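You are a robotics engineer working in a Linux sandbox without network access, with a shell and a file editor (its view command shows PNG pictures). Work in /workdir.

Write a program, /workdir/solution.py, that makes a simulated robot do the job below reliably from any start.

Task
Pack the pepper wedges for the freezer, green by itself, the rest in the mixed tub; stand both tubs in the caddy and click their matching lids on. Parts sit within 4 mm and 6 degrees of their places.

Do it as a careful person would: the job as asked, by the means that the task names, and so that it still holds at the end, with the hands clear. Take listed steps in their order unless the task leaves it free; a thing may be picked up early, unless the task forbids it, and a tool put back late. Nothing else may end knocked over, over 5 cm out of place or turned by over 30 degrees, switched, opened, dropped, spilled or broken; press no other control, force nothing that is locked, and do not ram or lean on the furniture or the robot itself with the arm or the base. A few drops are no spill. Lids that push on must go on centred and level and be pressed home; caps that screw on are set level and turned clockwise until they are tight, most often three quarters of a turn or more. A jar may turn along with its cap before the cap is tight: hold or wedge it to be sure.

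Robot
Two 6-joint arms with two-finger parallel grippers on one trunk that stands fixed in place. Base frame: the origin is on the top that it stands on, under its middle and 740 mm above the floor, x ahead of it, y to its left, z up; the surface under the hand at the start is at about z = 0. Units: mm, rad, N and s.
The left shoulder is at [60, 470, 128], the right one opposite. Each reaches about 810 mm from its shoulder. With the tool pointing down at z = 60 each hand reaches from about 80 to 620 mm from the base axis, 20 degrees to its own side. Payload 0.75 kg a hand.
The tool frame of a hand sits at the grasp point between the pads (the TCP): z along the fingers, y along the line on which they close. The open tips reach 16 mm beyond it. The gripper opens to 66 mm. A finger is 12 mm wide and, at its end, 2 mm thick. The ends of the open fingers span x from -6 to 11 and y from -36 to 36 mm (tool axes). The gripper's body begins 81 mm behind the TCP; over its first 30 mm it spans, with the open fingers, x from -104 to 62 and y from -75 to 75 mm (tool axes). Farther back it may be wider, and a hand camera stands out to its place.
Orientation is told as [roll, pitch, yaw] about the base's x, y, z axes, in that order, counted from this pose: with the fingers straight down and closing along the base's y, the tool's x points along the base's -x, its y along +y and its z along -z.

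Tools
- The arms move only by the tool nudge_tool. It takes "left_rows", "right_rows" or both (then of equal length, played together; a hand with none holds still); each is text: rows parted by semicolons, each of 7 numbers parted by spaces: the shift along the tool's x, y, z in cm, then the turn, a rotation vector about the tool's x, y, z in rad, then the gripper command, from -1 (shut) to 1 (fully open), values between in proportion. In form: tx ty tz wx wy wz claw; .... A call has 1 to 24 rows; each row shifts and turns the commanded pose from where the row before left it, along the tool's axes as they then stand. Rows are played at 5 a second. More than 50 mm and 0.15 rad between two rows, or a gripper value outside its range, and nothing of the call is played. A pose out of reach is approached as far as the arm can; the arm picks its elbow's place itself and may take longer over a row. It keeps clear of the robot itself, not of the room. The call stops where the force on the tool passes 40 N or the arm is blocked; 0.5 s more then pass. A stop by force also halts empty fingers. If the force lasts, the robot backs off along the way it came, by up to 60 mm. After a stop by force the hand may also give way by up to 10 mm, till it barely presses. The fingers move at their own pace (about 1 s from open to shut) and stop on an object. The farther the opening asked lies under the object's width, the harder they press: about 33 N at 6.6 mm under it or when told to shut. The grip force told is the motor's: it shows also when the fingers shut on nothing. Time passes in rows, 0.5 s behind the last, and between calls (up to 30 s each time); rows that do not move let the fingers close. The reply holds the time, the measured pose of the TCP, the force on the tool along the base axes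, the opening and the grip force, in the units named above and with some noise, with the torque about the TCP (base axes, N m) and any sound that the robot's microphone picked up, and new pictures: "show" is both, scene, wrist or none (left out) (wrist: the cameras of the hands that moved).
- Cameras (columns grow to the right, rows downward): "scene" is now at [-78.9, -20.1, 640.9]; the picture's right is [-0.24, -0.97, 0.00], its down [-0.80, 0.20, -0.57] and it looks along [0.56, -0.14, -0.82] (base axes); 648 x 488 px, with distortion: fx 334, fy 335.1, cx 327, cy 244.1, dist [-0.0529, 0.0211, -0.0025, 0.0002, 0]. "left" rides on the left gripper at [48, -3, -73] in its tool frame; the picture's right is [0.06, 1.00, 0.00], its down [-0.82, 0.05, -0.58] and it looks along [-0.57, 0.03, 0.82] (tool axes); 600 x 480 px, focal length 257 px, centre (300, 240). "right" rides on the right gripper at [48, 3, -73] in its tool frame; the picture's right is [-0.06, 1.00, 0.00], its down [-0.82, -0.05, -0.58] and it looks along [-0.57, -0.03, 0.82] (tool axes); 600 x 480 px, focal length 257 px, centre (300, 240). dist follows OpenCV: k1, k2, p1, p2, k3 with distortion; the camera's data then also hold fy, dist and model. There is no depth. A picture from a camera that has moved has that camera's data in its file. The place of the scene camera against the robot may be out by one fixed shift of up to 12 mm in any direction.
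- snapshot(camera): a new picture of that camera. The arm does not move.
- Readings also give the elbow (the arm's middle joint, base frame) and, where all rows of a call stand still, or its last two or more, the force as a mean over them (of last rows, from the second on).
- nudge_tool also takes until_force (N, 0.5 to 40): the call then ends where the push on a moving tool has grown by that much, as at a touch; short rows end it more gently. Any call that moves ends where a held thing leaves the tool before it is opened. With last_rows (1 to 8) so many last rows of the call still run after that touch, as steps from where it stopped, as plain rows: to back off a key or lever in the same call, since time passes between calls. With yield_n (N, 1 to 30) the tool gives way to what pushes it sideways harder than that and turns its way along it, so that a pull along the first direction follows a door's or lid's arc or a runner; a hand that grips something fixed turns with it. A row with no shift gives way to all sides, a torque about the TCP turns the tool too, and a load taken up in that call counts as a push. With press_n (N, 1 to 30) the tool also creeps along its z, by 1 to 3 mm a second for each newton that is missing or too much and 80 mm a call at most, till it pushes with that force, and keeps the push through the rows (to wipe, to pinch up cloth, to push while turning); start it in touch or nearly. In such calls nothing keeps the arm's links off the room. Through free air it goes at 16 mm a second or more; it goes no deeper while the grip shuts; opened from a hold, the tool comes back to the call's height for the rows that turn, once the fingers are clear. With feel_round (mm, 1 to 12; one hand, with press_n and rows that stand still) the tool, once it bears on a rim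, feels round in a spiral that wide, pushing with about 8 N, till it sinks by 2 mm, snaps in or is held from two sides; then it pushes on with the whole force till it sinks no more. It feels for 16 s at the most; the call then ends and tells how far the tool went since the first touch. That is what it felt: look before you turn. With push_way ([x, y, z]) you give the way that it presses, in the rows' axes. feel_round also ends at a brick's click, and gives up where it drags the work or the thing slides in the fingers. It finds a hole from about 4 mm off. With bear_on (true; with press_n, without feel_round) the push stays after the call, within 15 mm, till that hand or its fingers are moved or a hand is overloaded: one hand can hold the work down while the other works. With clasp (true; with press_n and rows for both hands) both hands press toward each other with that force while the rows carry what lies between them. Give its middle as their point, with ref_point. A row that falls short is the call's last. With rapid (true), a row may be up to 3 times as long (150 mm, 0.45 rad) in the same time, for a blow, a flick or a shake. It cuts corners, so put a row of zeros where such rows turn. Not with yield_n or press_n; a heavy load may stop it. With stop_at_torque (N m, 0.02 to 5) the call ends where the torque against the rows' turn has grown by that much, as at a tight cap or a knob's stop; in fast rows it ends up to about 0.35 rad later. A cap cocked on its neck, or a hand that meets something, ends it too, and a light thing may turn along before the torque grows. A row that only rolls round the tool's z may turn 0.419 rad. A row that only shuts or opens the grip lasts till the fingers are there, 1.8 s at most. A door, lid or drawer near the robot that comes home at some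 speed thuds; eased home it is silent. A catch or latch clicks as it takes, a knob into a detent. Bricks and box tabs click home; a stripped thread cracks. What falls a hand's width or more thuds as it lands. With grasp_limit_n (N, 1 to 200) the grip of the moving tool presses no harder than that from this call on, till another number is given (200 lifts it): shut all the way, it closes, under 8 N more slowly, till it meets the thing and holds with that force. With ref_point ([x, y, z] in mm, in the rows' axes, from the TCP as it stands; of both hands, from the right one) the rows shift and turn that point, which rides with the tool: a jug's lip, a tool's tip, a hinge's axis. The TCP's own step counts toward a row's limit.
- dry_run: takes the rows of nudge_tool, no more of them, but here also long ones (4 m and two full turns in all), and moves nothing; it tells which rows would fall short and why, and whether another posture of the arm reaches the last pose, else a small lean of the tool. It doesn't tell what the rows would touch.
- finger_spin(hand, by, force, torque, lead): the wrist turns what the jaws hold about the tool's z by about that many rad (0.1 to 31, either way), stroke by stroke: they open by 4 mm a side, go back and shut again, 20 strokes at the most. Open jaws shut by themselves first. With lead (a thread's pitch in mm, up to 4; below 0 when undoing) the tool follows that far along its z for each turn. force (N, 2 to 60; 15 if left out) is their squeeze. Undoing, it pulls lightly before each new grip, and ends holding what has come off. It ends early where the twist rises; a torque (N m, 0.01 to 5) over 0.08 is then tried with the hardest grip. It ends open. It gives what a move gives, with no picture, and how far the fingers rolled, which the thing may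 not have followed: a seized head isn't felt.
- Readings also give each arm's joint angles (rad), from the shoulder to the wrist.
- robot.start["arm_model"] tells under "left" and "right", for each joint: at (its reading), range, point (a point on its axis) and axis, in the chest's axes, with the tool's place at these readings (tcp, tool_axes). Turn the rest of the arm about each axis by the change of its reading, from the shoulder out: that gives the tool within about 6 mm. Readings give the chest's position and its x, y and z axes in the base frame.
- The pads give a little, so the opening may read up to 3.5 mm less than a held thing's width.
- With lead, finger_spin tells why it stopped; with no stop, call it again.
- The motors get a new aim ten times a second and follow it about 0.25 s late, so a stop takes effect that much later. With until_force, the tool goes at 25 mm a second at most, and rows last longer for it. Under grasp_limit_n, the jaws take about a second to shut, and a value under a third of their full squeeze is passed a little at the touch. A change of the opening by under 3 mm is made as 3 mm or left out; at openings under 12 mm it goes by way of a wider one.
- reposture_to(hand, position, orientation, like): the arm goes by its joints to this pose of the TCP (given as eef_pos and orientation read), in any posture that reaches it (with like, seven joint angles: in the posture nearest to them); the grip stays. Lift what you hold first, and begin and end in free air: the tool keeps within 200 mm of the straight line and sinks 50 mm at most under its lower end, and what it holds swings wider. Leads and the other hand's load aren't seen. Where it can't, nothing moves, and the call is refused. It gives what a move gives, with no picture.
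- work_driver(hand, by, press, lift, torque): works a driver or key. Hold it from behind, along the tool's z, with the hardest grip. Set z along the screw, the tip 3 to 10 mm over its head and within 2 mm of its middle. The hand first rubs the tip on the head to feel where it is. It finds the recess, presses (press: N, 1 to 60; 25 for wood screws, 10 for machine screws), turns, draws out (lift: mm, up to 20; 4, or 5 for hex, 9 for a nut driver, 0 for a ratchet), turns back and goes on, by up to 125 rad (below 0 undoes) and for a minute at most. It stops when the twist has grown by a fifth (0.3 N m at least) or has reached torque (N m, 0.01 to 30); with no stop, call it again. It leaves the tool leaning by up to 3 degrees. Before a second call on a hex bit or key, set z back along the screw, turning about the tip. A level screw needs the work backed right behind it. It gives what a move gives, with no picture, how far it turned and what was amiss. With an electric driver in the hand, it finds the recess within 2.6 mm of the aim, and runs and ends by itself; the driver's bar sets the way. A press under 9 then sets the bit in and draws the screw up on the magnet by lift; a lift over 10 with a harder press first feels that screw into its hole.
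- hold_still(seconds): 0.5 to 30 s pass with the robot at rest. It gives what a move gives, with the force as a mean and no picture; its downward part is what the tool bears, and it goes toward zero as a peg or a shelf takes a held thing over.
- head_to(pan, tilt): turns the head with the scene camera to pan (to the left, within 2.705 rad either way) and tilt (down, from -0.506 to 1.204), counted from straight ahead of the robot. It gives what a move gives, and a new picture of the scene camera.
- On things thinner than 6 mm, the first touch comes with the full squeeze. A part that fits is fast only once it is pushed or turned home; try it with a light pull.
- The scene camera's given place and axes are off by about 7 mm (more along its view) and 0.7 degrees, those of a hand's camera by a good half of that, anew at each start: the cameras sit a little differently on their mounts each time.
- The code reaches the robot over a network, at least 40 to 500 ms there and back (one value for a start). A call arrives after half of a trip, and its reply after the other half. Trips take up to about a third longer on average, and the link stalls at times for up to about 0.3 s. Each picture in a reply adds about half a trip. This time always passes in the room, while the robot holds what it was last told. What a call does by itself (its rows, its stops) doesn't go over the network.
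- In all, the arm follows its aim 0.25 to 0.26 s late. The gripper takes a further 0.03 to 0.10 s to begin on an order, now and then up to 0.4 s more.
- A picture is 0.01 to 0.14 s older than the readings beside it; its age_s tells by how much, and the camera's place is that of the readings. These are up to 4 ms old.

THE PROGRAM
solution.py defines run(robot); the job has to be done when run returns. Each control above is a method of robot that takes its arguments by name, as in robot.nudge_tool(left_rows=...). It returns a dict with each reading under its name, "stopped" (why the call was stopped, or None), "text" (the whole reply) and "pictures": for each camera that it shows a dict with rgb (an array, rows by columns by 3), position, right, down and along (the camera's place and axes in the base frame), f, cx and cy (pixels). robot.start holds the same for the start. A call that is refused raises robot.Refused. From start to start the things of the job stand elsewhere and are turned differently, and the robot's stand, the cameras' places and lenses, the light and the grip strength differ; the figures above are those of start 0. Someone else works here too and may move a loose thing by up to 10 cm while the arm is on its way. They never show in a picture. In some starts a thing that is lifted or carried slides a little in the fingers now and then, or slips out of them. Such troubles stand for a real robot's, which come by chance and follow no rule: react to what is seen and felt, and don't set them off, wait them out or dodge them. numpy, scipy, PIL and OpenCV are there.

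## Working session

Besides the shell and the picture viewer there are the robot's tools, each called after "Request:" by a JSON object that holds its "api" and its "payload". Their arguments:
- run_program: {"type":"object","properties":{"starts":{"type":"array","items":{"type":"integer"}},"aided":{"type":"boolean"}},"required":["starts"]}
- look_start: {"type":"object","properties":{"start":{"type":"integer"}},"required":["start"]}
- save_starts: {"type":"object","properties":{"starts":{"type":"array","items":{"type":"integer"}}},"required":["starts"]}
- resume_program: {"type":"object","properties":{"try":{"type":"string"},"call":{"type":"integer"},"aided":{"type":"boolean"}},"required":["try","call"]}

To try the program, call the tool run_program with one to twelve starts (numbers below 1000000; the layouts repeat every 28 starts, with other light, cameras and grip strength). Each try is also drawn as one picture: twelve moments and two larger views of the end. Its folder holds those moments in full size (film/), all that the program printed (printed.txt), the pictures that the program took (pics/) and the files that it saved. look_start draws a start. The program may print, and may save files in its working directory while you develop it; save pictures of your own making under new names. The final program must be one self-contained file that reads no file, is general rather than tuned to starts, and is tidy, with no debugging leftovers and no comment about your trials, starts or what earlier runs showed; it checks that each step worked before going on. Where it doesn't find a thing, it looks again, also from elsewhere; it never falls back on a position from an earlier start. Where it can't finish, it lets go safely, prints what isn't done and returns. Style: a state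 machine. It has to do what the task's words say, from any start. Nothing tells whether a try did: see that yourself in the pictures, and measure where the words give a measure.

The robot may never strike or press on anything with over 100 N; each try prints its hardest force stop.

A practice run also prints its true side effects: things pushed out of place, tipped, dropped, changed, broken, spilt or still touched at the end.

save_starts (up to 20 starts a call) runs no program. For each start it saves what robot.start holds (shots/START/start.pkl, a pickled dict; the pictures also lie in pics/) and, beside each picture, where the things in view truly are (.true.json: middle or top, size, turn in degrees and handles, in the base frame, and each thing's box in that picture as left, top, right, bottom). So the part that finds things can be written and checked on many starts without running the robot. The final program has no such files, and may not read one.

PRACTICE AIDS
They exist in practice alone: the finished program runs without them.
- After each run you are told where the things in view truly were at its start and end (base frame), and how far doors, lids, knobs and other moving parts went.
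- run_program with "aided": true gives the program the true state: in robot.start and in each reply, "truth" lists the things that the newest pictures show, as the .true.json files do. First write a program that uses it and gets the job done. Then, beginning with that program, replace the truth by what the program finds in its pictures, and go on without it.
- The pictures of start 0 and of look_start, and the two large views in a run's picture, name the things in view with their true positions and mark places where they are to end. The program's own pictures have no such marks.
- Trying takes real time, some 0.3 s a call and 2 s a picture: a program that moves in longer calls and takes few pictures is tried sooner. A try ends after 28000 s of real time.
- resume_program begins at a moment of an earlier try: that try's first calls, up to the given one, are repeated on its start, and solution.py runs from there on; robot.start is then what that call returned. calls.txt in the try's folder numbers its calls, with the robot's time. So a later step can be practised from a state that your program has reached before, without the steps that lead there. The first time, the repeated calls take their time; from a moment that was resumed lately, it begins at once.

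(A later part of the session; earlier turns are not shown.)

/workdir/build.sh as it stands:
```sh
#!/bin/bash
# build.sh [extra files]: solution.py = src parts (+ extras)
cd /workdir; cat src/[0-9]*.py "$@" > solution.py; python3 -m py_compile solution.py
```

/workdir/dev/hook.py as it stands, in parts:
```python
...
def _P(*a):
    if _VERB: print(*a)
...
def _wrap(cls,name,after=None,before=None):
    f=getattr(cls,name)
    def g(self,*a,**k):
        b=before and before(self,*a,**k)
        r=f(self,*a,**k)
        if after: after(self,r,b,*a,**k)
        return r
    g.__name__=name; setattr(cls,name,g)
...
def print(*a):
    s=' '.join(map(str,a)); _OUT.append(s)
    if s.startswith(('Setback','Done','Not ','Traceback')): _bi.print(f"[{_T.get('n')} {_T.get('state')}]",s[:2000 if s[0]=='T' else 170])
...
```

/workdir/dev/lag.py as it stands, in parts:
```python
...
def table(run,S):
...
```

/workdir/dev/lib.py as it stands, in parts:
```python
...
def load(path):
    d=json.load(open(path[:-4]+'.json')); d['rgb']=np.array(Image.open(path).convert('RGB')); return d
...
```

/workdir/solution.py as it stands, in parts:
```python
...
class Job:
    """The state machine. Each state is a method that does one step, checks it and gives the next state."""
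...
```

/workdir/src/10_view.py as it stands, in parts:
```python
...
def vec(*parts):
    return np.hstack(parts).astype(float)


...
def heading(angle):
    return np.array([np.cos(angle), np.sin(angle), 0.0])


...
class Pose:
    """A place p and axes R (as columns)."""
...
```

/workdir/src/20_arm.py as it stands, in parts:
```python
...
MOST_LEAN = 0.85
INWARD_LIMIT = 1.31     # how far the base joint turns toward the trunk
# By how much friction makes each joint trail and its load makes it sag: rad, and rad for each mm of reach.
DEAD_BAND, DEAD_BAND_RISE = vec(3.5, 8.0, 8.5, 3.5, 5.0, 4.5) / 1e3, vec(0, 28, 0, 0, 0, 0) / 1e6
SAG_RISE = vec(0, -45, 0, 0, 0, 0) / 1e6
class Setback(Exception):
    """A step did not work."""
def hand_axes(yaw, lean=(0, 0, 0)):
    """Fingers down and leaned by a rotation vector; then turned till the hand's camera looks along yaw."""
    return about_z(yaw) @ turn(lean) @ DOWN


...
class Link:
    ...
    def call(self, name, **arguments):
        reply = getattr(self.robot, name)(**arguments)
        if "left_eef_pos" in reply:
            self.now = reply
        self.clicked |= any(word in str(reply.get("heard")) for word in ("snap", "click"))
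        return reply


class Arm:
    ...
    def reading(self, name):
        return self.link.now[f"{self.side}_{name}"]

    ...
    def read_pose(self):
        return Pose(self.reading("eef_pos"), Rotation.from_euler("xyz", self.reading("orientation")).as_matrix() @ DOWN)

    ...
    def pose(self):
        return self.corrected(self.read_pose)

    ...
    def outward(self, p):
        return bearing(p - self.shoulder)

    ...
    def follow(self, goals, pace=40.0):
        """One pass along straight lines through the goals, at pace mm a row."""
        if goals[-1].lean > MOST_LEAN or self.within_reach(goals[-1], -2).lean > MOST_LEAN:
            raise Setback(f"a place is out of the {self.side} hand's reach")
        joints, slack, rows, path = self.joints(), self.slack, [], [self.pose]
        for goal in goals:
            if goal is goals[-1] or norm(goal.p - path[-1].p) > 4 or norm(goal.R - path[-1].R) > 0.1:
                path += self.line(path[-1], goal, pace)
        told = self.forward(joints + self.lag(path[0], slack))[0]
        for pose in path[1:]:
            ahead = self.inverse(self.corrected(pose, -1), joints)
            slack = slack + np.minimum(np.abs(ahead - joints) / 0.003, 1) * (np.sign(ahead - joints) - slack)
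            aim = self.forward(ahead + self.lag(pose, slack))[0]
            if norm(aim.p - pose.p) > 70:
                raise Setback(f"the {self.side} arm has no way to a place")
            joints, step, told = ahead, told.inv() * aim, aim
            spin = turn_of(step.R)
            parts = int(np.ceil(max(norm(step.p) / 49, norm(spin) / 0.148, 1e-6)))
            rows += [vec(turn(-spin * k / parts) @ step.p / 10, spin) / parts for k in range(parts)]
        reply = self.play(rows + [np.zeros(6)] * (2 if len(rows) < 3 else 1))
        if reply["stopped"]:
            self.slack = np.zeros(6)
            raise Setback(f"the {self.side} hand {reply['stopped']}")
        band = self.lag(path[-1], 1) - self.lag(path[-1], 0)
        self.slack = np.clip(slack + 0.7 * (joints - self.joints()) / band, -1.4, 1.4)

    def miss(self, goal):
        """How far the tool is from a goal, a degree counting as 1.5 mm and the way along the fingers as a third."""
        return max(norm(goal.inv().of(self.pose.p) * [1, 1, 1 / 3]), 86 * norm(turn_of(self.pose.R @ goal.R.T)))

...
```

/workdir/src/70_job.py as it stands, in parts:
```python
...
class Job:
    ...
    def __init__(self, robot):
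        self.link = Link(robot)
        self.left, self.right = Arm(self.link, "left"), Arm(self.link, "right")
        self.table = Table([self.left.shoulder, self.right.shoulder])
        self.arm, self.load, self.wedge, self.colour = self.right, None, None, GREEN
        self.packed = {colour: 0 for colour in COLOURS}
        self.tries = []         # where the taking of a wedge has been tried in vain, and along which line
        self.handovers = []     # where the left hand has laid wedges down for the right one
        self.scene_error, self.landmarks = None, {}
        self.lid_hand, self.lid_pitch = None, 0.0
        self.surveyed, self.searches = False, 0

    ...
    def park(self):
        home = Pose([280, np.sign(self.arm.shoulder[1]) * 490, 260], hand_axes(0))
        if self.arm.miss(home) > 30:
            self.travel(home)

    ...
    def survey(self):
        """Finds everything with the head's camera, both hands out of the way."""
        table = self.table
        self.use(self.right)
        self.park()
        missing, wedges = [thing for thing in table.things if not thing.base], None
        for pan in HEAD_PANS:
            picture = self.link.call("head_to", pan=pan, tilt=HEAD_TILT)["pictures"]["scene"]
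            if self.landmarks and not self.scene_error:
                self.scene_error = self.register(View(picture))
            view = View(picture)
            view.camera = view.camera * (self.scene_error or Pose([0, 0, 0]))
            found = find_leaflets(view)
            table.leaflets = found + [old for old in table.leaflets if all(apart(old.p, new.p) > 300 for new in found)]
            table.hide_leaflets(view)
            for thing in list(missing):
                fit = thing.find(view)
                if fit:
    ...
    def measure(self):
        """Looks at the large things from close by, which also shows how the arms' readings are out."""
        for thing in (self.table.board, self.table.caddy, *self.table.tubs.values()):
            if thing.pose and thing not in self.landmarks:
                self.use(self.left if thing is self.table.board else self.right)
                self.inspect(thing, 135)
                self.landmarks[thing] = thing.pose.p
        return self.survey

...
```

```bash
cd /workdir && cat > /tmp/l.py <<'E'
import pickle,numpy as np
np.set_printoptions(linewidth=200,suppress=True,precision=3)
L=pickle.load(open('runs/032_start4009/log.pkl','rb'))
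for e in L[:3]+[L[4]]:
    print(e['n'],e['name'])
    for k,v in e['args'].items():
        print(k); print('\n'.join(v.split(';')))
    print(e['reply']['text'][:1500])
E
python3 /tmp/l.py; head -20 runs/032_start4009/printed.txt; ls runs/032_start4009/pics | head
```

```text
1 nudge_tool
left_rows
-0.1790 1.2761 0.9175 0.0286 -0.0149 0.0004 1.0000
 0.0731 2.9721 -0.3937 -0.0434 0.0203 -0.0015 1.0000
 0.1347 4.2533 -0.3685 0.0036 -0.0019 -0.0013 1.0000
 0.1353 4.2361 -0.3926 0.0039 -0.0014 -0.0005 1.0000
 0.1308 4.2270 -0.4162 0.0040 -0.0013 -0.0004 1.0000
 0.1274 4.2181 -0.4396 0.0041 -0.0013 -0.0003 1.0000
 0.3788 4.4801 -1.5521 0.0293 -0.0248 -0.0006 1.0000
 -0.0215 4.0377 -0.4470 0.0072 -0.0099 -0.0002 1.0000
 0.2529 4.3026 -0.5098 -0.0071 0.0041 -0.0002 1.0000
 0.1199 4.1429 -0.5127 0.0002 -0.0026 -0.0002 1.0000
 0.1115 4.1319 -0.5494 -0.0003 -0.0026 -0.0001 1.0000
 0.1013 4.1222 -0.5861 -0.0007 -0.0025 -0.0001 1.0000
 -0.0871 2.8869 -0.5735 -0.0001 0.0155 -0.0001 1.0000
 -0.1569 1.2609 -0.1898 -0.0002 -0.0100 -0.0001 1.0000
 0.0000 0.0000 0.0000 0.0000 0.0000 0.0000 1.0000
t: 4.4
left_eef_pos: [432.3, 121.4, 256.8]
left_orientation: [-0.005, -0.021, 0.004]
left_force: [-2.6, 1.5, -2.4]
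left_torque: [0.04, 0.19, -0.05]
left_gripper_width: 66.0
left_gripper_force: 0.0
left_joint angles: [0.757, 0.883, 0.0, 0.026, -0.014, 2.213, 0.75]
left_elbow: [256.1, 285.0, 272.0]
right_eef_pos: [345.4, -332.5, 238.8]
right_orientation: [-0.005, 0.009, 0.002]
right_force: [-2.1, -0.4, -2.3]
right_torque: [0.12, -0.25, 0.01]
right_gripper_width: 66.0
right_gripper_force: 0.0
right_joint angles: [0.449, -0.134, 0.0, 1.688, 0.0, 1.597, 0.447]
right_elbow: [77.0, -461.9, 433.1]
left joints allow a turn about the tool's z of: [0.0, 0.0]
chest position: [-0.0, -0.1, 128.0]
chest axes: [[1.0, 0.0, 0.0], [0.0, 1.0, 0.0], [0.0, 0.0, 1.0]]
head pan, tilt: [-0.288, 0.826]
stops so far: 1
stopped in row 15 (left hand): the arm was blocked; the commanded pose is now the measured one
2 nudge_tool
left_rows
0.2810 1.2630 0.9256 0.0133 -0.0155 0.0005 1.0000
 1.1915 2.8723 -0.1410 -0.0280 0.0312 -0.0001 1.0000
 1.7062 4.0998 -0.0308 -0.0011 0.0028 -0.0002 1.0000
 1.7013 4.0905 -0.0313 -0.0010 0.0029 -0.0001 1.0000
 1.6977 4.0842 -0.0304 -0.0008 0.0029 -0.0004 1.0000
 1.6948 4.0763 -0.0293 -0.0005 0.0030 0.0002 1.0000
 1.8466 4.1456 -0.4127 0.0037 -0.0097 0.0074 1.0000
 1.9463 4.0806 -0.4798 0.0025 -0.0143 -0.0065 1.0000
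 1.6794 4.0062 -0.0066 -0.0050 0.0032 0.0006 1.0000
 1.1721 2.8161 -0.0099 -0.0045 0.0024 0.0032 1.0000
 0.5060 1.2055 -0.0037 -0.0020 0.0011 0.0013 1.0000
 0.0000 0.0000 0.0000 0.0000 0.0000 0.0000 1.0000
t: 5.3
left_eef_pos: [432.4, 121.4, 256.8]
left_orientation: [-0.005, -0.021, 0.004]
left_force: [-2.9, 2.8, -2.2]
left_torque: [0.03, 0.15, -0.11]
left_gripper_width: 66.0
left_gripper_force: 0.2
left_joint angles: [0.757, 0.883, 0.0, 0.026, -0.014, 2.213, 0.75]
left_elbow: [256.1, 285.0, 272.0]
left hand out of reach, approached as far as the arm can: row 1 (row 1: joint 3, 5 at its end (1 is at the shoulder); short by 16.0 mm and 0.017 rad)
right_eef_pos: [345.4, -332.5, 238.8]
right_orientation: [-0.005, 0.009, 0.002]
right_force: [-1.3, -1.3, -1.4]
right_torque: [0.13, -0.25, 0.03]
right_gripper_width: 66.0
right_gripper_force: 0.1
right_joint angles: [0.449, -0.134, 0.0, 1.688, 0.0, 1.599, 0.447]
right_elbow: [77.0, -461.9, 433.1]
left joints allow a turn about the tool's z of: [0.0, 0.0]
chest position: [-0.0, -0.1, 128.0]
chest axes: [[1.0, 0.0, 0.0], [0.0, 1.0, 0.0], [0.0, 0.0, 1.0]]
head pan, tilt: [-0.288, 0.826]
stops so far: 1
3 nudge_tool
right_rows
0.8618 -1.4618 -0.3862 -0.0008 -0.0034 -0.0008 1.0000
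 1.1624 -2.7128 -0.2772 0.0012 -0.0007 0.0004 1.0000
 1.6593 -3.8593 -0.4176 0.0013 -0.0008 0.0005 1.0000
 1.6533 -3.8360 -0.4444 0.0005 -0.0007 0.0005 1.0000
 1.1488 -2.6680 -0.3292 -0.0003 -0.0007 0.0003 1.0000
 0.4890 -1.1408 -0.1465 -0.0002 -0.0004 0.0001 1.0000
 0.0000 0.0000 0.0000 0.0000 0.0000 0.0000 1.0000
t: 7.4
left_eef_pos: [432.3, 121.3, 256.7]
left_orientation: [-0.005, -0.021, 0.004]
left_force: [-3.2, 3.2, -3.5]
left_torque: [0.05, 0.19, -0.04]
left_gripper_width: 66.0
left_gripper_force: 0.1
left_joint angles: [0.757, 0.883, 0.0, 0.026, -0.014, 2.213, 0.75]
left_elbow: [256.1, 285.0, 272.0]
right_eef_pos: [278.6, -489.7, 257.0]
right_orientation: [0.002, 0.003, -0.003]
right_force: [9.8, 0.5, 5.5]
right_torque: [-0.07, -0.33, -0.05]
right_gripper_width: 66.0
right_gripper_force: 0.0
right_joint angles: [-0.091, -0.452, 0.0, 1.913, 0.0, 1.686, -0.089]
right_elbow: [-17.1, -463.0, 424.1]
right joints allow a turn about the tool's z of: [3.142, -2.967]
chest position: [-0.0, -0.1, 128.0]
chest axes: [[1.0, 0.0, 0.0], [0.0, 1.0, 0.0], [0.0, 0.0, 1.0]]
head pan, tilt: [-0.288, 0.826]
stops so far: 1
5 nudge_tool
left_rows
0.6829 -0.4158 0.0584 0.0611 -0.0650 0.0395 1.0000
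 0.7810 -0.3911 1.2788 -0.0359 0.0463 0.0748 1.0000
 1.0245 -0.6843 0.9645 -0.0130 0.0227 0.1076 1.0000
 0.9088 -0.8171 1.3521 0.0010 0.0028 0.1081 1.0000
 0.8102 -0.9100 1.3534 0.0008 0.0027 0.1081 1.0000
 0.7026 -0.9914 1.3547 0.0006 0.0027 0.1080 1.0000
 0.5871 -1.0609 1.3557 0.0004 0.0026 0.1080 1.0000
 0.4651 -1.1177 1.3563 0.0001 0.0026 0.1080 1.0000
 0.3375 -1.1602 1.3565 -0.0001 0.0025 0.1079 1.0000
 0.1436 -0.8222 0.9493 -0.0008 0.0017 0.0749 1.0000
 0.0165 -0.3551 0.4065 -0.0004 -0.0002 0.0320 1.0000
 0.0000 0.0000 0.0000 0.0000 0.0000 0.0000 1.0000
t: 10.5
left_eef_pos: [432.3, 121.2, 257.0]
left_orientation: [-0.005, -0.023, 0.003]
left_force: [4.4, -4.1, 5.2]
left_torque: [-0.15, -0.03, -0.05]
left_gripper_width: 66.0
left_gripper_force: 0.0
left_joint angles: [0.757, 0.881, 0.0, 0.028, -0.014, 2.211, 0.75]
left_elbow: [255.9, 285.0, 273.0]
left hand out of reach, approached as far as the arm can: row 1 (row 1: joint 3, 5 at its end (1 is at the shoulder); short by 8.0 mm and 0.105 rad)
right_eef_pos: [278.1, -489.8, 256.7]
right_orientation: [0.002, 0.005, -0.003]
right_force: [8.4, 0.3, 4.6]
right_torque: [-0.03, -0.3, -0.01]
right_gripper_width: 66.0
right_gripper_force: 0.0
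right_joint angles: [-0.091, -0.454, 0.0, 1.915, 0.0, 1.686, -0.089]
right_elbow: [-18.1, -463.1, 423.9]
left joints allow a turn about the tool's z of: [0.0, 0.0]
chest position: [-0.0, -0.1, 128.0]
chest axes: [[1.0, 0.0, 0.0], [0.0, 1.0, 0.0], [0.0, 0.0, 1.0]]
head pan, tilt: [-0.201, 0.949]
stops so far: 1
[1 survey] Setback: the left hand stopped in row 15 (left hand): the arm was blocked; the commanded pose is now the measured one
[12 measure] Setback: the board is not where it was
[22 measure] Setback: the board is not where it was
[32 measure] Setback: the board is not where it was
[42 measure] Setback: the board is not where it was
[52 measure] Setback: the board is not where it was
[62 measure] Setback: the board is not where it was
[72 measure] Setback: the board is not where it was
[82 measure] Setback: the board is not where it was
[92 measure] Setback: the board is not where it was
[102 measure] Setback: the board is not where it was
[112 measure] Setback: the board is not where it was
[122 measure] Setback: the board is not where it was
[132 measure] Setback: the board is not where it was
[142 measure] Setback: the board is not where it was
[152 measure] Setback: the board is not where it was
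[162 measure] Setback: the board is not where it was
[172 measure] Setback: the board is not where it was
[182 measure] Setback: the board is not where it was
[192 measure] Setback: the board is not where it was
000_left.json
000_left.png
000_right.json
000_right.png
000_scene.json
000_scene.png
005_scene.json
005_scene.png
007_left.json
007_left.png
```

View /workdir/runs/032_start4009/film.png

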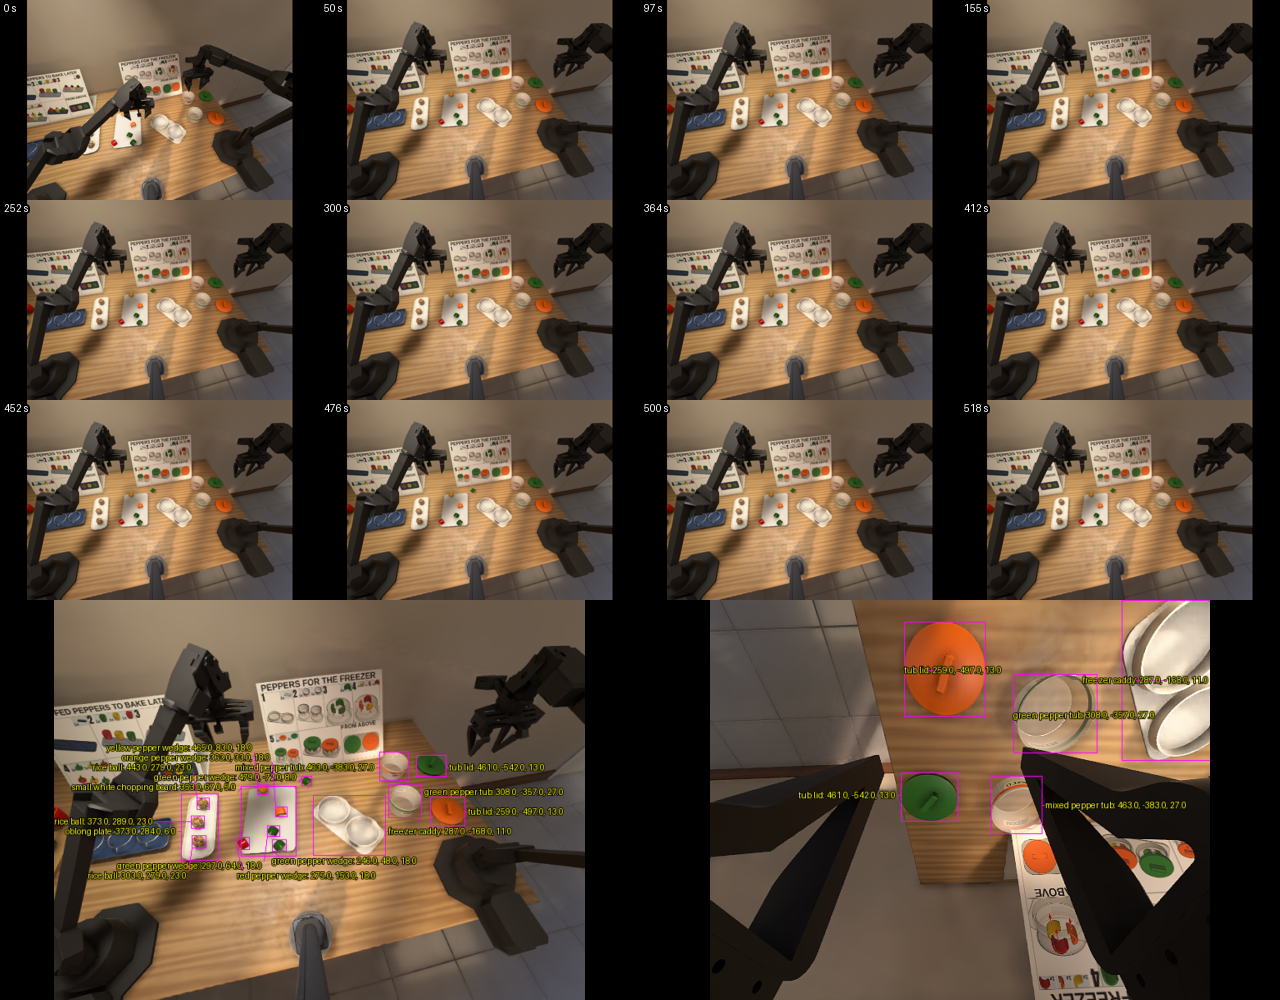

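```bash
cd /workdir && ls shots | tr '\n' ' ' | cut -c1-1500; echo; cat runs/032_start4009/pics/000_left.json | head -40; cat > /tmp/l.py <<'E'
import pickle,numpy as np,glob
np.set_printoptions(linewidth=200,suppress=True,precision=3)
rows=[]
for f in glob.glob('shots/*/start.pkl'):
    s=pickle.load(open(f,'rb'))
    rows.append((s['left_joint angles'][3],f,s['left_joint angles'],s['left_eef_pos'],s['right_joint angles'],s['right_eef_pos']))
rows.sort()
for r in rows[:12]: print(r)
print(len(rows))
print(s['arm_model']['left'])
print(sorted(r[4][3] for r in rows)[:5])
E
python3 /tmp/l.py
```

```text
0 1 10 1008 1009 1010 1011 1012 1013 1014 1015 1016 1017 1018 1019 1020 1021 1022 1023 1024 1025 1026 1027 1028 1029 1030 1031 1032 1033 1034 1035 1036 1037 1038 1039 1040 1041 1042 1043 1044 1045 1046 1047 11 12 13 14 15 16 17 18 19 2 20 21 22 23 24 25 26 27 3 4 5 6 7 8 9 

{"position": [244.8, -22.8, 257.6], "right": [-0.0565, 0.997, 0.0529], "down": [0.8299, 0.0174, 0.5576], "along": [0.555, 0.0754, -0.8284], "f": 257.1, "cx": 300.0, "cy": 240.0, "age_s": 0.022}(0.22, 'shots/1025/start.pkl', [1.127, 0.883, 0.0, 0.22, 0.002, 2.053, 1.124], [289.6, -13.1, 207.8], [0.635, -0.157, 0.0, 1.398, 0.0, 1.909, 0.635], [296.6, -295.4, 331.2])
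(0.265, 'shots/1031/start.pkl', [0.988, 0.857, 0.0, 0.265, 0.0, 2.033, 0.986], [354.1, 25.0, 209.8], [0.86, 0.042, 0.0, 1.236, 0.0, 1.874, 0.859], [293.1, -199.3, 311.8])
(0.297, 'shots/1011/start.pkl', [1.124, 0.843, 0.0, 0.297, 0.002, 2.014, 1.122], [290.2, -11.4, 209.0], [0.538, -0.241, 0.0, 1.578, 0.002, 1.813, 0.534], [297.1, -328.5, 303.1])
(0.314, 'shots/1039/start.pkl', [0.986, 0.834, 0.0, 0.314, 0.0, 2.007, 0.986], [353.9, 25.2, 208.6], [0.152, -0.185, 0.0, 1.412, 0.002, 1.923, 0.148], [340.8, -426.5, 335.5])
(0.379, 'shots/8/start.pkl', [0.984, 0.799, 0.0, 0.379, 0.0, 1.977, 0.983], [353.6, 27.7, 209.6], [0.869, 0.08, 0.0, 1.347, -0.002, 1.726, 0.867], [304.5, -181.5, 265.4])
(0.396, 'shots/1010/start.pkl', [0.984, 0.785, 0.0, 0.396, 0.0, 1.967, 0.983], [353.7, 28.1, 212.2], [0.641, -0.119, 0.0, 1.339, 0.0, 1.932, 0.639], [303.0, -288.8, 336.4])
(0.398, 'shots/3/start.pkl', [1.122, 0.791, 0.0, 0.398, 0.002, 1.967, 1.121], [290.3, -8.3, 208.8], [0.274, 0.007, 0.0, 1.499, 0.002, 1.646, 0.271], [404.9, -372.7, 247.2])
(0.436, 'shots/1015/start.pkl', [0.983, 0.771, 0.0, 0.436, 0.0, 1.951, 0.981], [353.4, 29.7, 208.8], [0.649, -0.07, 0.0, 1.278, -0.002, 1.944, 0.648], [312.7, -278.4, 338.3])
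(0.45, 'shots/1045/start.pkl', [0.983, 0.763, 0.0, 0.45, 0.0, 1.944, 0.981], [353.2, 30.3, 209.1], [0.661, -0.059, 0.0, 1.433, 0.0, 1.777, 0.658], [324.0, -265.0, 289.9])
(0.459, 'shots/10/start.pkl', [0.983, 0.759, 0.0, 0.459, 0.0, 1.937, 0.981], [353.4, 30.5, 208.6], [0.862, 0.061, 0.0, 1.3, 0.002, 1.792, 0.862], [299.6, -189.6, 286.8])
(0.485, 'shots/1041/start.pkl', [1.119, 0.745, 0.0, 0.485, 0.0, 1.929, 1.115], [289.9, -3.7, 208.7], [0.038, -0.087, 0.0, 1.541, -0.002, 1.698, 0.037], [388.6, -457.8, 267.4])
(0.515, 'shots/1044/start.pkl', [0.979, 0.726, 0.0, 0.515, 0.0, 1.915, 0.976], [352.9, 34.2, 209.7], [0.686, 0.033, 0.0, 1.51, -0.002, 1.607, 0.686], [344.6, -237.4, 234.7])
68
{'at': [0.97389, 0.68679, 0.0, 0.58835, 0.0007, 1.88024, 0.97285], 'range': [[-3.05433, 3.05433], [-1.81514, 1.22173], [0.0, 0.0], [0.03491, 3.10669], [-3.05433, 3.05433], [-1.8326, 2.19911], [-3.05433, 3.05433]], 'point': [[60.0, 470.0, -48.0], [60.0, 470.0, 0.0], [60.0, 470.0, 0.0], [192.8, 274.6, 194.3], [300.4, 116.4, 252.5], [354.1, 37.2, 281.7], [353.3, 38.4, 176.9]], 'axis': [[0.0, 0.0, -1.0], [0.827, 0.5621, 0.0], [0.0, 0.0, 0.0], [0.827, 0.5621, 0.0], [-0.5378, 0.7912, -0.2913], [0.8271, 0.562, -0.0006], [0.0083, -0.0111, 0.9999]], 'slides': [False, False, False, False, False, False, False], 'tcp': [352.6, 39.5, 81.9], 'tool_axes': [[-1.0, 0.0004, 0.0075], [0.0005, 0.9999, 0.0111], [-0.0075, 0.0111, -0.9999]]}
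[1.223, 1.236, 1.272, 1.276, 1.276]
```

Request:
{"api": "save_starts", "payload": {"starts": [4009]}}

```text
shots/4009: start.pkl, pics/000_scene.true.json, pics/000_right.true.json, pics/000_left.true.json
```

```bash
cd /workdir && cat > /tmp/l.py <<'E'
import pickle,numpy as np,glob
np.set_printoptions(linewidth=200,suppress=True,precision=3)
s=pickle.load(open('shots/4009/start.pkl','rb'))
for k in s:
    if k not in('pictures','arm_model','truth'): print(k,str(s[k])[:300])
print(s['arm_model']['left'])
E
python3 /tmp/l.py; cat src/50_table.py
```

```text
stopped None
text t: 0.0
left_eef_pos: [290.8, -15.5, 184.7]
left_orientation: [0.052, 0.024, -0.002]
left_force: [-1.3, 3.3, -3.9]
left_torque: [0.3, 0.12, 0.02]
left_gripper_width: 66.0
left_gripper_force: 0.1
left_joint angles: [1.127, 0.955, 0.0, 0.162, 0.0, 2.082, 1.124]
left_elbow: [179.9, 217.9, 253.0]
right_e
t 0.0
left_eef_pos [290.8, -15.5, 184.7]
left_orientation [0.052, 0.024, -0.002]
left_force [-1.3, 3.3, -3.9]
left_torque [0.3, 0.12, 0.02]
left_gripper_width 66.0
left_gripper_force 0.1
left_joint angles [1.127, 0.955, 0.0, 0.162, 0.0, 2.082, 1.124]
left_elbow [179.9, 217.9, 253.0]
right_eef_pos [345.4, -332.5, 238.5]
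right_orientation [-0.005, 0.007, 0.002]
right_force [-0.1, -0.2, -0.6]
right_torque [0.03, -0.02, 0.0]
right_gripper_width 66.0
right_gripper_force 0.1
right_joint angles [0.449, -0.134, 0.0, 1.689, 0.0, 1.597, 0.447]
right_elbow [77.0, -461.9, 433.1]
chest position [-0.0, -0.1, 128.0]
chest axes [[1.0, -0.0002, 0.0], [0.0002, 1.0, 0.0], [0.0, 0.0, 1.0]]
head pan, tilt [-0.288, 0.826]
{'at': [1.12678, 0.95504, 0.0, 0.16232, 0.00052, 2.082, 1.12347], 'range': [[-3.05433, 3.05433], [-1.81514, 1.22173], [0.0, 0.0], [0.03491, 3.10669], [-3.05433, 3.05433], [-1.8326, 2.19911], [-3.05433, 3.05433]], 'point': [[60.0, 470.0, -48.0], [60.0, 470.0, 0.0], [60.0, 470.0, 0.0], [180.0, 217.8, 124.7], [257.2, 55.4, 212.3], [295.8, -25.8, 256.1], [293.2, -20.3, 151.6]], 'axis': [[0.0, 0.0, -1.0], [0.9031, 0.4295, 0.0], [0.0, 0.0, 0.0], [0.9031, 0.4295, 0.0], [-0.3861, 0.8118, -0.4381], [0.9032, 0.4293, -0.0005], [0.0252, -0.0519, 0.9983]], 'slides': [False, False, False, False, False, False, False], 'tcp': [290.8, -15.4, 56.7], 'tool_axes': [[-0.9997, 0.0023, 0.0246], [0.0035, 0.9987, 0.0518], [-0.0244, 0.0519, -0.9984]]}


# ----------------------------------------------------------------------------- the table

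TRUNK_RADIUS = 65.0
ARM_FOOT = (105.0, 30.0), (72.0, 200.0)     # radius and height of its plate and of its column
LOWEST_TRAVEL = 75


def hand_points(opening):
    """Points on the outside of a hand, in its own axes."""
    fingers = [[x + spread * k, side * (opening / 2 + 2 + 0.47 * k), TIP - k]
               for x, spread in ((8, 0.19), (-2, -0.345)) for side in (-1, 1) for k in (0, 16, 32, 50, 70)]
    body = [[x, y, z] for x in np.linspace(-104, 62, 5) for y in np.linspace(-75, 75, 5) for z in (-81, -130)]
    return np.array(fingers + body + [[70, 0, -58]], float)


def cheapest(options):
    """The option with the least cost, which each holds in its first place."""
    return min(options, key=lambda option: option[0])


def drum_gap(points, centre, radius, top, hollow=0.0):
    distance = apart(points, centre)
    side, above = np.maximum(distance - radius, hollow - distance), points[..., 2] - top
    return np.hypot(np.maximum(side, 0), np.maximum(above, 0)) + np.minimum(np.maximum(side, above), 0)


def leaflet_gap(points):
    x, y, z = np.moveaxis(points, -1, 0)
    return np.max([(LEAFLET_SLOPE * z - x) / norm(LEAFLET_RISE), np.abs(y) - LEAFLET_WIDTH / 2, z - LEAFLET_HEIGHT, x - 200], 0)


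class Table:
    """Where the things on the top were last seen."""

    def __init__(self, shoulders):
        self.posts = [(vec(0, 0), TRUNK_RADIUS, 700.0)] + [(p, radius, top) for p in shoulders for radius, top in ARM_FOOT]
        self.board, self.caddy = Board(), Caddy()
        self.tubs, self.lids = ({colour: kind(colour) for colour in COLOURS} for kind in (Tub, Lid))
        self.vessels = [*self.tubs.values(), *self.lids.values()]
        self.things = [self.board, self.caddy] + self.vessels
        self.leaflets, self.wedges = [], []

    def hide_leaflets(self, view):
        for leaflet in self.leaflets:
            face = leaflet.of(LEAFLET_FACE)
            ahead = face[unit(face - view.camera.p) @ view.camera.R[:, 2] > 0.42]
            if len(ahead) > 2:
                view.hide(ahead, 1)

    def loose_wedges(self, view):
        """The wedges in a picture that lie outside the tubs."""
        vessels = [thing for thing in self.vessels if thing.pose]
        if view.tool is None:
            for thing in vessels:
                view.hide(thing.pose.of(thing.hull), 5 if isinstance(thing, Lid) else 1)
        return [wedge for wedge in find_wedges(view) if all(apart(wedge.p, thing.pose.p) > 45 for thing in vessels)
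                and all(leaflet_gap(leaflet.inv().of(wedge.p)) > -10 for leaflet in self.leaflets)]

    def lies_on_top(self, view, wedge):
        """Whether a patch has wood, the board or the caddy round it, as a printed picture has not."""
        ring = wedge.p * [1, 1, 0] + 36 * circle(24)[0]
        channels = view.sample(view.channels, view.project(ring))
        return ((channels[:, WARM] > 0.37) & (vividness(channels) < 0.3) | (self.floor(ring) > 0)).mean() > 0.3

    def floor(self, points, margin=0.0):
        """The height of the board, the caddy's plate or the top under the points."""
        height = np.zeros(np.shape(points)[:-1])
        for slab in (self.caddy, self.board):
            if slab.pose:
                height = np.where(slab.holds(points, margin), slab.height, height)
        return height

    def room(self, points, skip=()):
        """How far each point is from the nearest thing that stands up from the top."""
        drums = self.posts + [(wedge.p, 16, wedge.p[2] + 10) for wedge in self.wedges if wedge not in skip]
        drums += [(thing.pose.of([x, 0, 0]), radius, thing.pose.p[2] + top, hollow)
                  for thing in self.things if thing.pose and thing not in skip for x, radius, top, hollow in thing.drums]
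        return np.min([drum_gap(points, *drum) for drum in drums] + [leaflet_gap(L.inv().of(points)) - 8 for L in self.leaflets], 0)

    def crowding(self, points, wanted, skip=()):
        """A cost for having less room round the points than is wanted."""
        return (2.5 * max(1 - self.room(points, skip).min() / wanted, 0)) ** 2

    def free_spots(self, radius, skip=()):
        """Places with a flat floor and nothing standing within the radius."""
        grid = np.array([[x, y, 0.0] for x in range(120, 480, 10) for y in range(-480, 220, 10)])
        grid[:, 2] = self.floor(grid)
        flat = self.floor(grid, 20 + 0.4 * radius) == self.floor(grid, -20 - 0.4 * radius)
        return grid[flat & (grid[:, 2] != WELL_FLOOR) & (self.room(grid * [1, 1, 0], skip) > radius)]

    def hazards(self, wedge):
        """What a wedge had better not be carried over: centre, radius and cost."""
        return ([(tub.pose.p, TUB_RIM + 25, 400) for tub in self.tubs.values() if tub.colour != wedge.colour]
                + [(lid.pose.p, LID_RADIUS + 15, 100) for lid in self.lids.values()]
                + [(well, RING_OUTSIDE, 25) for well in self.caddy.wells])

    def route(self, arm, goal, points, skip=(), hazards=()):
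        """Poses that lead up, over and down to the goal, by a short way that leaves room round
        the points of the hand and its load and passes over few hazards."""
        begin, plans = arm.pose, []
        inward = -np.sign(arm.shoulder[1])
        stops = [arm.shoulder + r * heading(inward * angle) for r in (250, 340, 430) for angle in (0, 0.3, 0.6, 0.85, 1.1)]
        for height in range(LOWEST_TRAVEL, 200, 15):
            first, last = (pose.shifted(max(height - pose.p[2], 0) * UP) for pose in (begin, goal))
            if apart(begin.p, goal.p) < 30 and height == LOWEST_TRAVEL:
                plans.append([begin, goal])
            plans.append([first, last])
            plans += [[first] + [Pose(vec(stop[:2], height), about_z(arm.outward(stop) - arm.outward(pose.p)) @ pose.R)
                                 for pose in (begin, goal)] + [last] for stop in stops]

        def length(plan):
            corners = np.array([pose.p for pose in [begin] + plan + [goal]])
            return norm(np.diff(corners, axis=0) * [1, 1, 2], axis=1).sum() + 20 * len(plan)

        wanted = min(18, *(self.room(pose.shifted(150 * UP - pose.p * UP).of(points), skip).min() - 3 for pose in (begin, goal)))

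        def risk(plan):
            path = plan[:1] + [pose for a, b in zip(plan, plan[1:]) for pose in arm.line(a, b, 25)]
            room = self.room(np.array([pose.of(points) for pose in path]), skip).min(1)
            room -= 30 * np.array([arm.overtwisted(pose) for pose in path])
            passed = sum(cost for centre, radius, cost in hazards for pose in path if apart(pose.p, centre) < radius)
            return 150 * max(wanted - room.min(), 0) + passed

        best, least = None, np.inf
        for plan in sorted(plans, key=length):
            if length(plan) < least:
                least, best = cheapest([(least, best), (length(plan) + risk(plan), plan)])
        return best + [goal] if best[-1].p[2] > goal.p[2] else best
```

```bash
cd /workdir && cp -r src tmp/src_v8a && cat > /tmp/l.py <<'E'
import pickle,numpy as np,glob
M=[];E=[]
for f in sorted(glob.glob('runs/03[0-2]*/log.pkl')+glob.glob('runs/02[5-9]*/log.pkl')):
    if '4009' in f: continue
    L=pickle.load(open(f,'rb'))
    for e in L:
        if 'follow' in e:
            s,gp,gR,p,R,b=e['follow']; M.append((np.linalg.norm(p-gp),f,e['n'],e['state']))
        r=e['reply']
        if 'left_joint angles' in r and e['n']>2:
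            E.append((min(r['left_joint angles'][3],r['right_joint angles'][3]),f,e['n'],e['state']))
        if 'out of reach' in r.get('text',''): print(f,e['n'],e['state'],[l for l in r['text'].split('\n') if 'out of reach' in l][0][:200])
M.sort(reverse=True); print(len(M)); [print(m) for m in M[:8]]
E.sort(); [print(m) for m in E[:8]]
E
python3 /tmp/l.py | tail -40
```

```text
5179
(np.float64(20.59615038886171), 'runs/031_start4028/log.pkl', 292, 'press_lid')
(np.float64(19.69058365548674), 'runs/029_start3020/log.pkl', 484, 'press_lid')
(np.float64(18.456309380468362), 'runs/025_start24/log.pkl', 304, 'press_lid')
(np.float64(16.7248875188433), 'runs/029_start3014/log.pkl', 328, 'press_lid')
(np.float64(14.559908472287582), 'runs/028_start27/log.pkl', 279, 'press_lid')
(np.float64(13.413425724952617), 'runs/025_start24/log.pkl', 305, 'check_lid')
(np.float64(13.053624267615653), 'runs/028_start1009/log.pkl', 653, 'pick_wedge')
(np.float64(12.989533376371634), 'runs/028_start1009/log.pkl', 175, 'pick_wedge')
(0.691, 'runs/031_start4028/log.pkl', 293, 'check_lid')
(0.702, 'runs/029_start3020/log.pkl', 485, 'check_lid')
(0.719, 'runs/025_start24/log.pkl', 305, 'check_lid')
(0.737, 'runs/031_start4028/log.pkl', 292, 'press_lid')
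(0.768, 'runs/025_start24/log.pkl', 304, 'press_lid')
(0.768, 'runs/029_start3020/log.pkl', 484, 'press_lid')
(0.775, 'runs/028_start1009/log.pkl', 649, 'pick_wedge')
(0.81, 'runs/031_start4028/log.pkl', 281, 'press_lid')
```

```bash
cd /workdir && python3 - <<'E'
import re
p='src/20_arm.py'; s=open(p).read()
s=s.replace("""INWARD_LIMIT = 1.31     # how far the base joint turns toward the trunk
""","""INWARD_LIMIT = 1.31     # how far the base joint turns toward the trunk
STRAIGHT_ELBOW = 0.35   # the elbow's reading under which the arm is all but fully stretched
""")
s=s.replace("""            raise Setback(f"the {self.side} hand {reply['stopped']}")
        band =""","""            raise Setback(f"the {self.side} hand {reply['stopped']}")
        if norm(self.pose.p - path[-1].p) > 50:
            raise Setback(f"the {self.side} hand has not followed")
        band =""")
s=s.replace("""    def miss(self, goal):
""","""    def bend(self):
        \"\"\"Draws a stretched arm in by its joints, since along a straight line its elbow may give the wrong way.\"\"\"
        joints, place = self.reading("joint angles"), self.read_pose.p
        if joints[3] < STRAIGHT_ELBOW:
            nearer = vec((self.shoulder + 400 * heading(self.outward(place)))[:2], max(place[2], 220))
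            self.link.call("reposture_to", hand=self.side, position=nearer.tolist(), orientation=[0, 0, self.reading("orientation")[2]],
                           like=[joints[0], 0.1, 0, 1.4, 0, 1.6, joints[6]])
            self.slack = np.zeros(6)

    def miss(self, goal):
""")
open(p,'w').write(s)
p='src/70_job.py'; s=open(p).read()
s=s.replace("""        self.scene_error, self.landmarks = None, {}
""","""        self.unmeasured = [self.table.board, self.table.caddy, *self.table.tubs.values()]
        self.scene_error, self.landmarks = None, {}
""")
s=s.replace("""        home = Pose([280, np.sign(self.arm.shoulder[1]) * 490, 260], hand_axes(0))
""","""        home = Pose([280, np.sign(self.arm.shoulder[1]) * 490, 260], hand_axes(0))
        self.arm.bend()
""")
s=s.replace("""            if self.landmarks and not self.scene_error:
""","""            if not self.unmeasured and not self.scene_error:
""")
s=s.replace("""        for thing in (self.table.board, self.table.caddy, *self.table.tubs.values()):
            if thing.pose and thing not in self.landmarks:
""","""        while self.unmeasured:
            thing = self.unmeasured.pop(0)
            if thing.pose:
""")
open(p,'w').write(s)
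E
diff -r tmp/src_v8a src; grep -n "def vec" -A4 src/10_view.py; grep -n "__bool__" src/*.py; cat dev/only_hard.py; ./build.sh dev/hook.py && python3 -c "import solution"
```

```text
diff -r tmp/src_v8a/20_arm.py src/20_arm.py
12a13
> STRAIGHT_ELBOW = 0.35   # the elbow's reading under which the arm is all but fully stretched
216a218,219
>         if norm(self.pose.p - path[-1].p) > 50:
>             raise Setback(f"the {self.side} hand has not followed")
218a222,230
> 
>     def bend(self):
>         """Draws a stretched arm in by its joints, since along a straight line its elbow may give the wrong way."""
>         joints, place = self.reading("joint angles"), self.read_pose.p
>         if joints[3] < STRAIGHT_ELBOW:
>             nearer = vec((self.shoulder + 400 * heading(self.outward(place)))[:2], max(place[2], 220))
>             self.link.call("reposture_to", hand=self.side, position=nearer.tolist(), orientation=[0, 0, self.reading("orientation")[2]],
>                            like=[joints[0], 0.1, 0, 1.4, 0, 1.6, joints[6]])
>             self.slack = np.zeros(6)
diff -r tmp/src_v8a/70_job.py src/70_job.py
50a51
>         self.unmeasured = [self.table.board, self.table.caddy, *self.table.tubs.values()]
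87a89
>         self.arm.bend()
196c198
<             if self.landmarks and not self.scene_error:
---
>             if not self.unmeasured and not self.scene_error:
231,232c233,235
<         for thing in (self.table.board, self.table.caddy, *self.table.tubs.values()):
<             if thing.pose and thing not in self.landmarks:
---
>         while self.unmeasured:
>             thing = self.unmeasured.pop(0)
>             if thing.pose:
6:def vec(*parts):
7-    return np.hstack(parts).astype(float)
8-
9-
10-def unit(v):


# ===== dev: only the wedges at the board's edge, then stop =====
_choose=Job.choose
def _hard(self):
    tb=self.table
    def d(w):
        q=np.abs(tb.board.pose.inv().of(w.p)[:2])-vec(120,80); return norm(np.maximum(q,0))+min(q.max(),0)
    hard=[w for w in tb.wedges if (_LO<d(w)<30 or w.p[0]>480) and all(apart(w.p,s)>30 for s in self.handovers) and len(self.failed_at(w.p))<MOST_TRIES]
    if not hard: _bi.print('left over',[w.p for w in tb.wedges if len(self.failed_at(w.p))]); return None
    self.wedge=hard[0]; self.use(self.left if self.needs_relay(self.wedge.p) else self.right); return self.pick_wedge
Job.choose=_hard; Job.report=lambda self:None; _LO=8
```

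```bash
cd /workdir && cat > dev/only_first.py <<'E'


# ===== dev: stop after measuring =====
Job.choose=lambda self:None; Job.report=lambda self:None
_wrap(Arm,'bend',lambda self,r,b:_P('     bend',self.side,b,'->',self.reading('joint angles'),self.pose.p),lambda self:self.reading('joint angles'))
E
./build.sh dev/hook.py dev/only_first.py && tail -3 solution.py
```

```text
# ===== dev: stop after measuring =====
Job.choose=lambda self:None; Job.report=lambda self:None
_wrap(Arm,'bend',lambda self,r,b:_P('     bend',self.side,b,'->',self.reading('joint angles'),self.pose.p),lambda self:self.reading('joint angles'))
```

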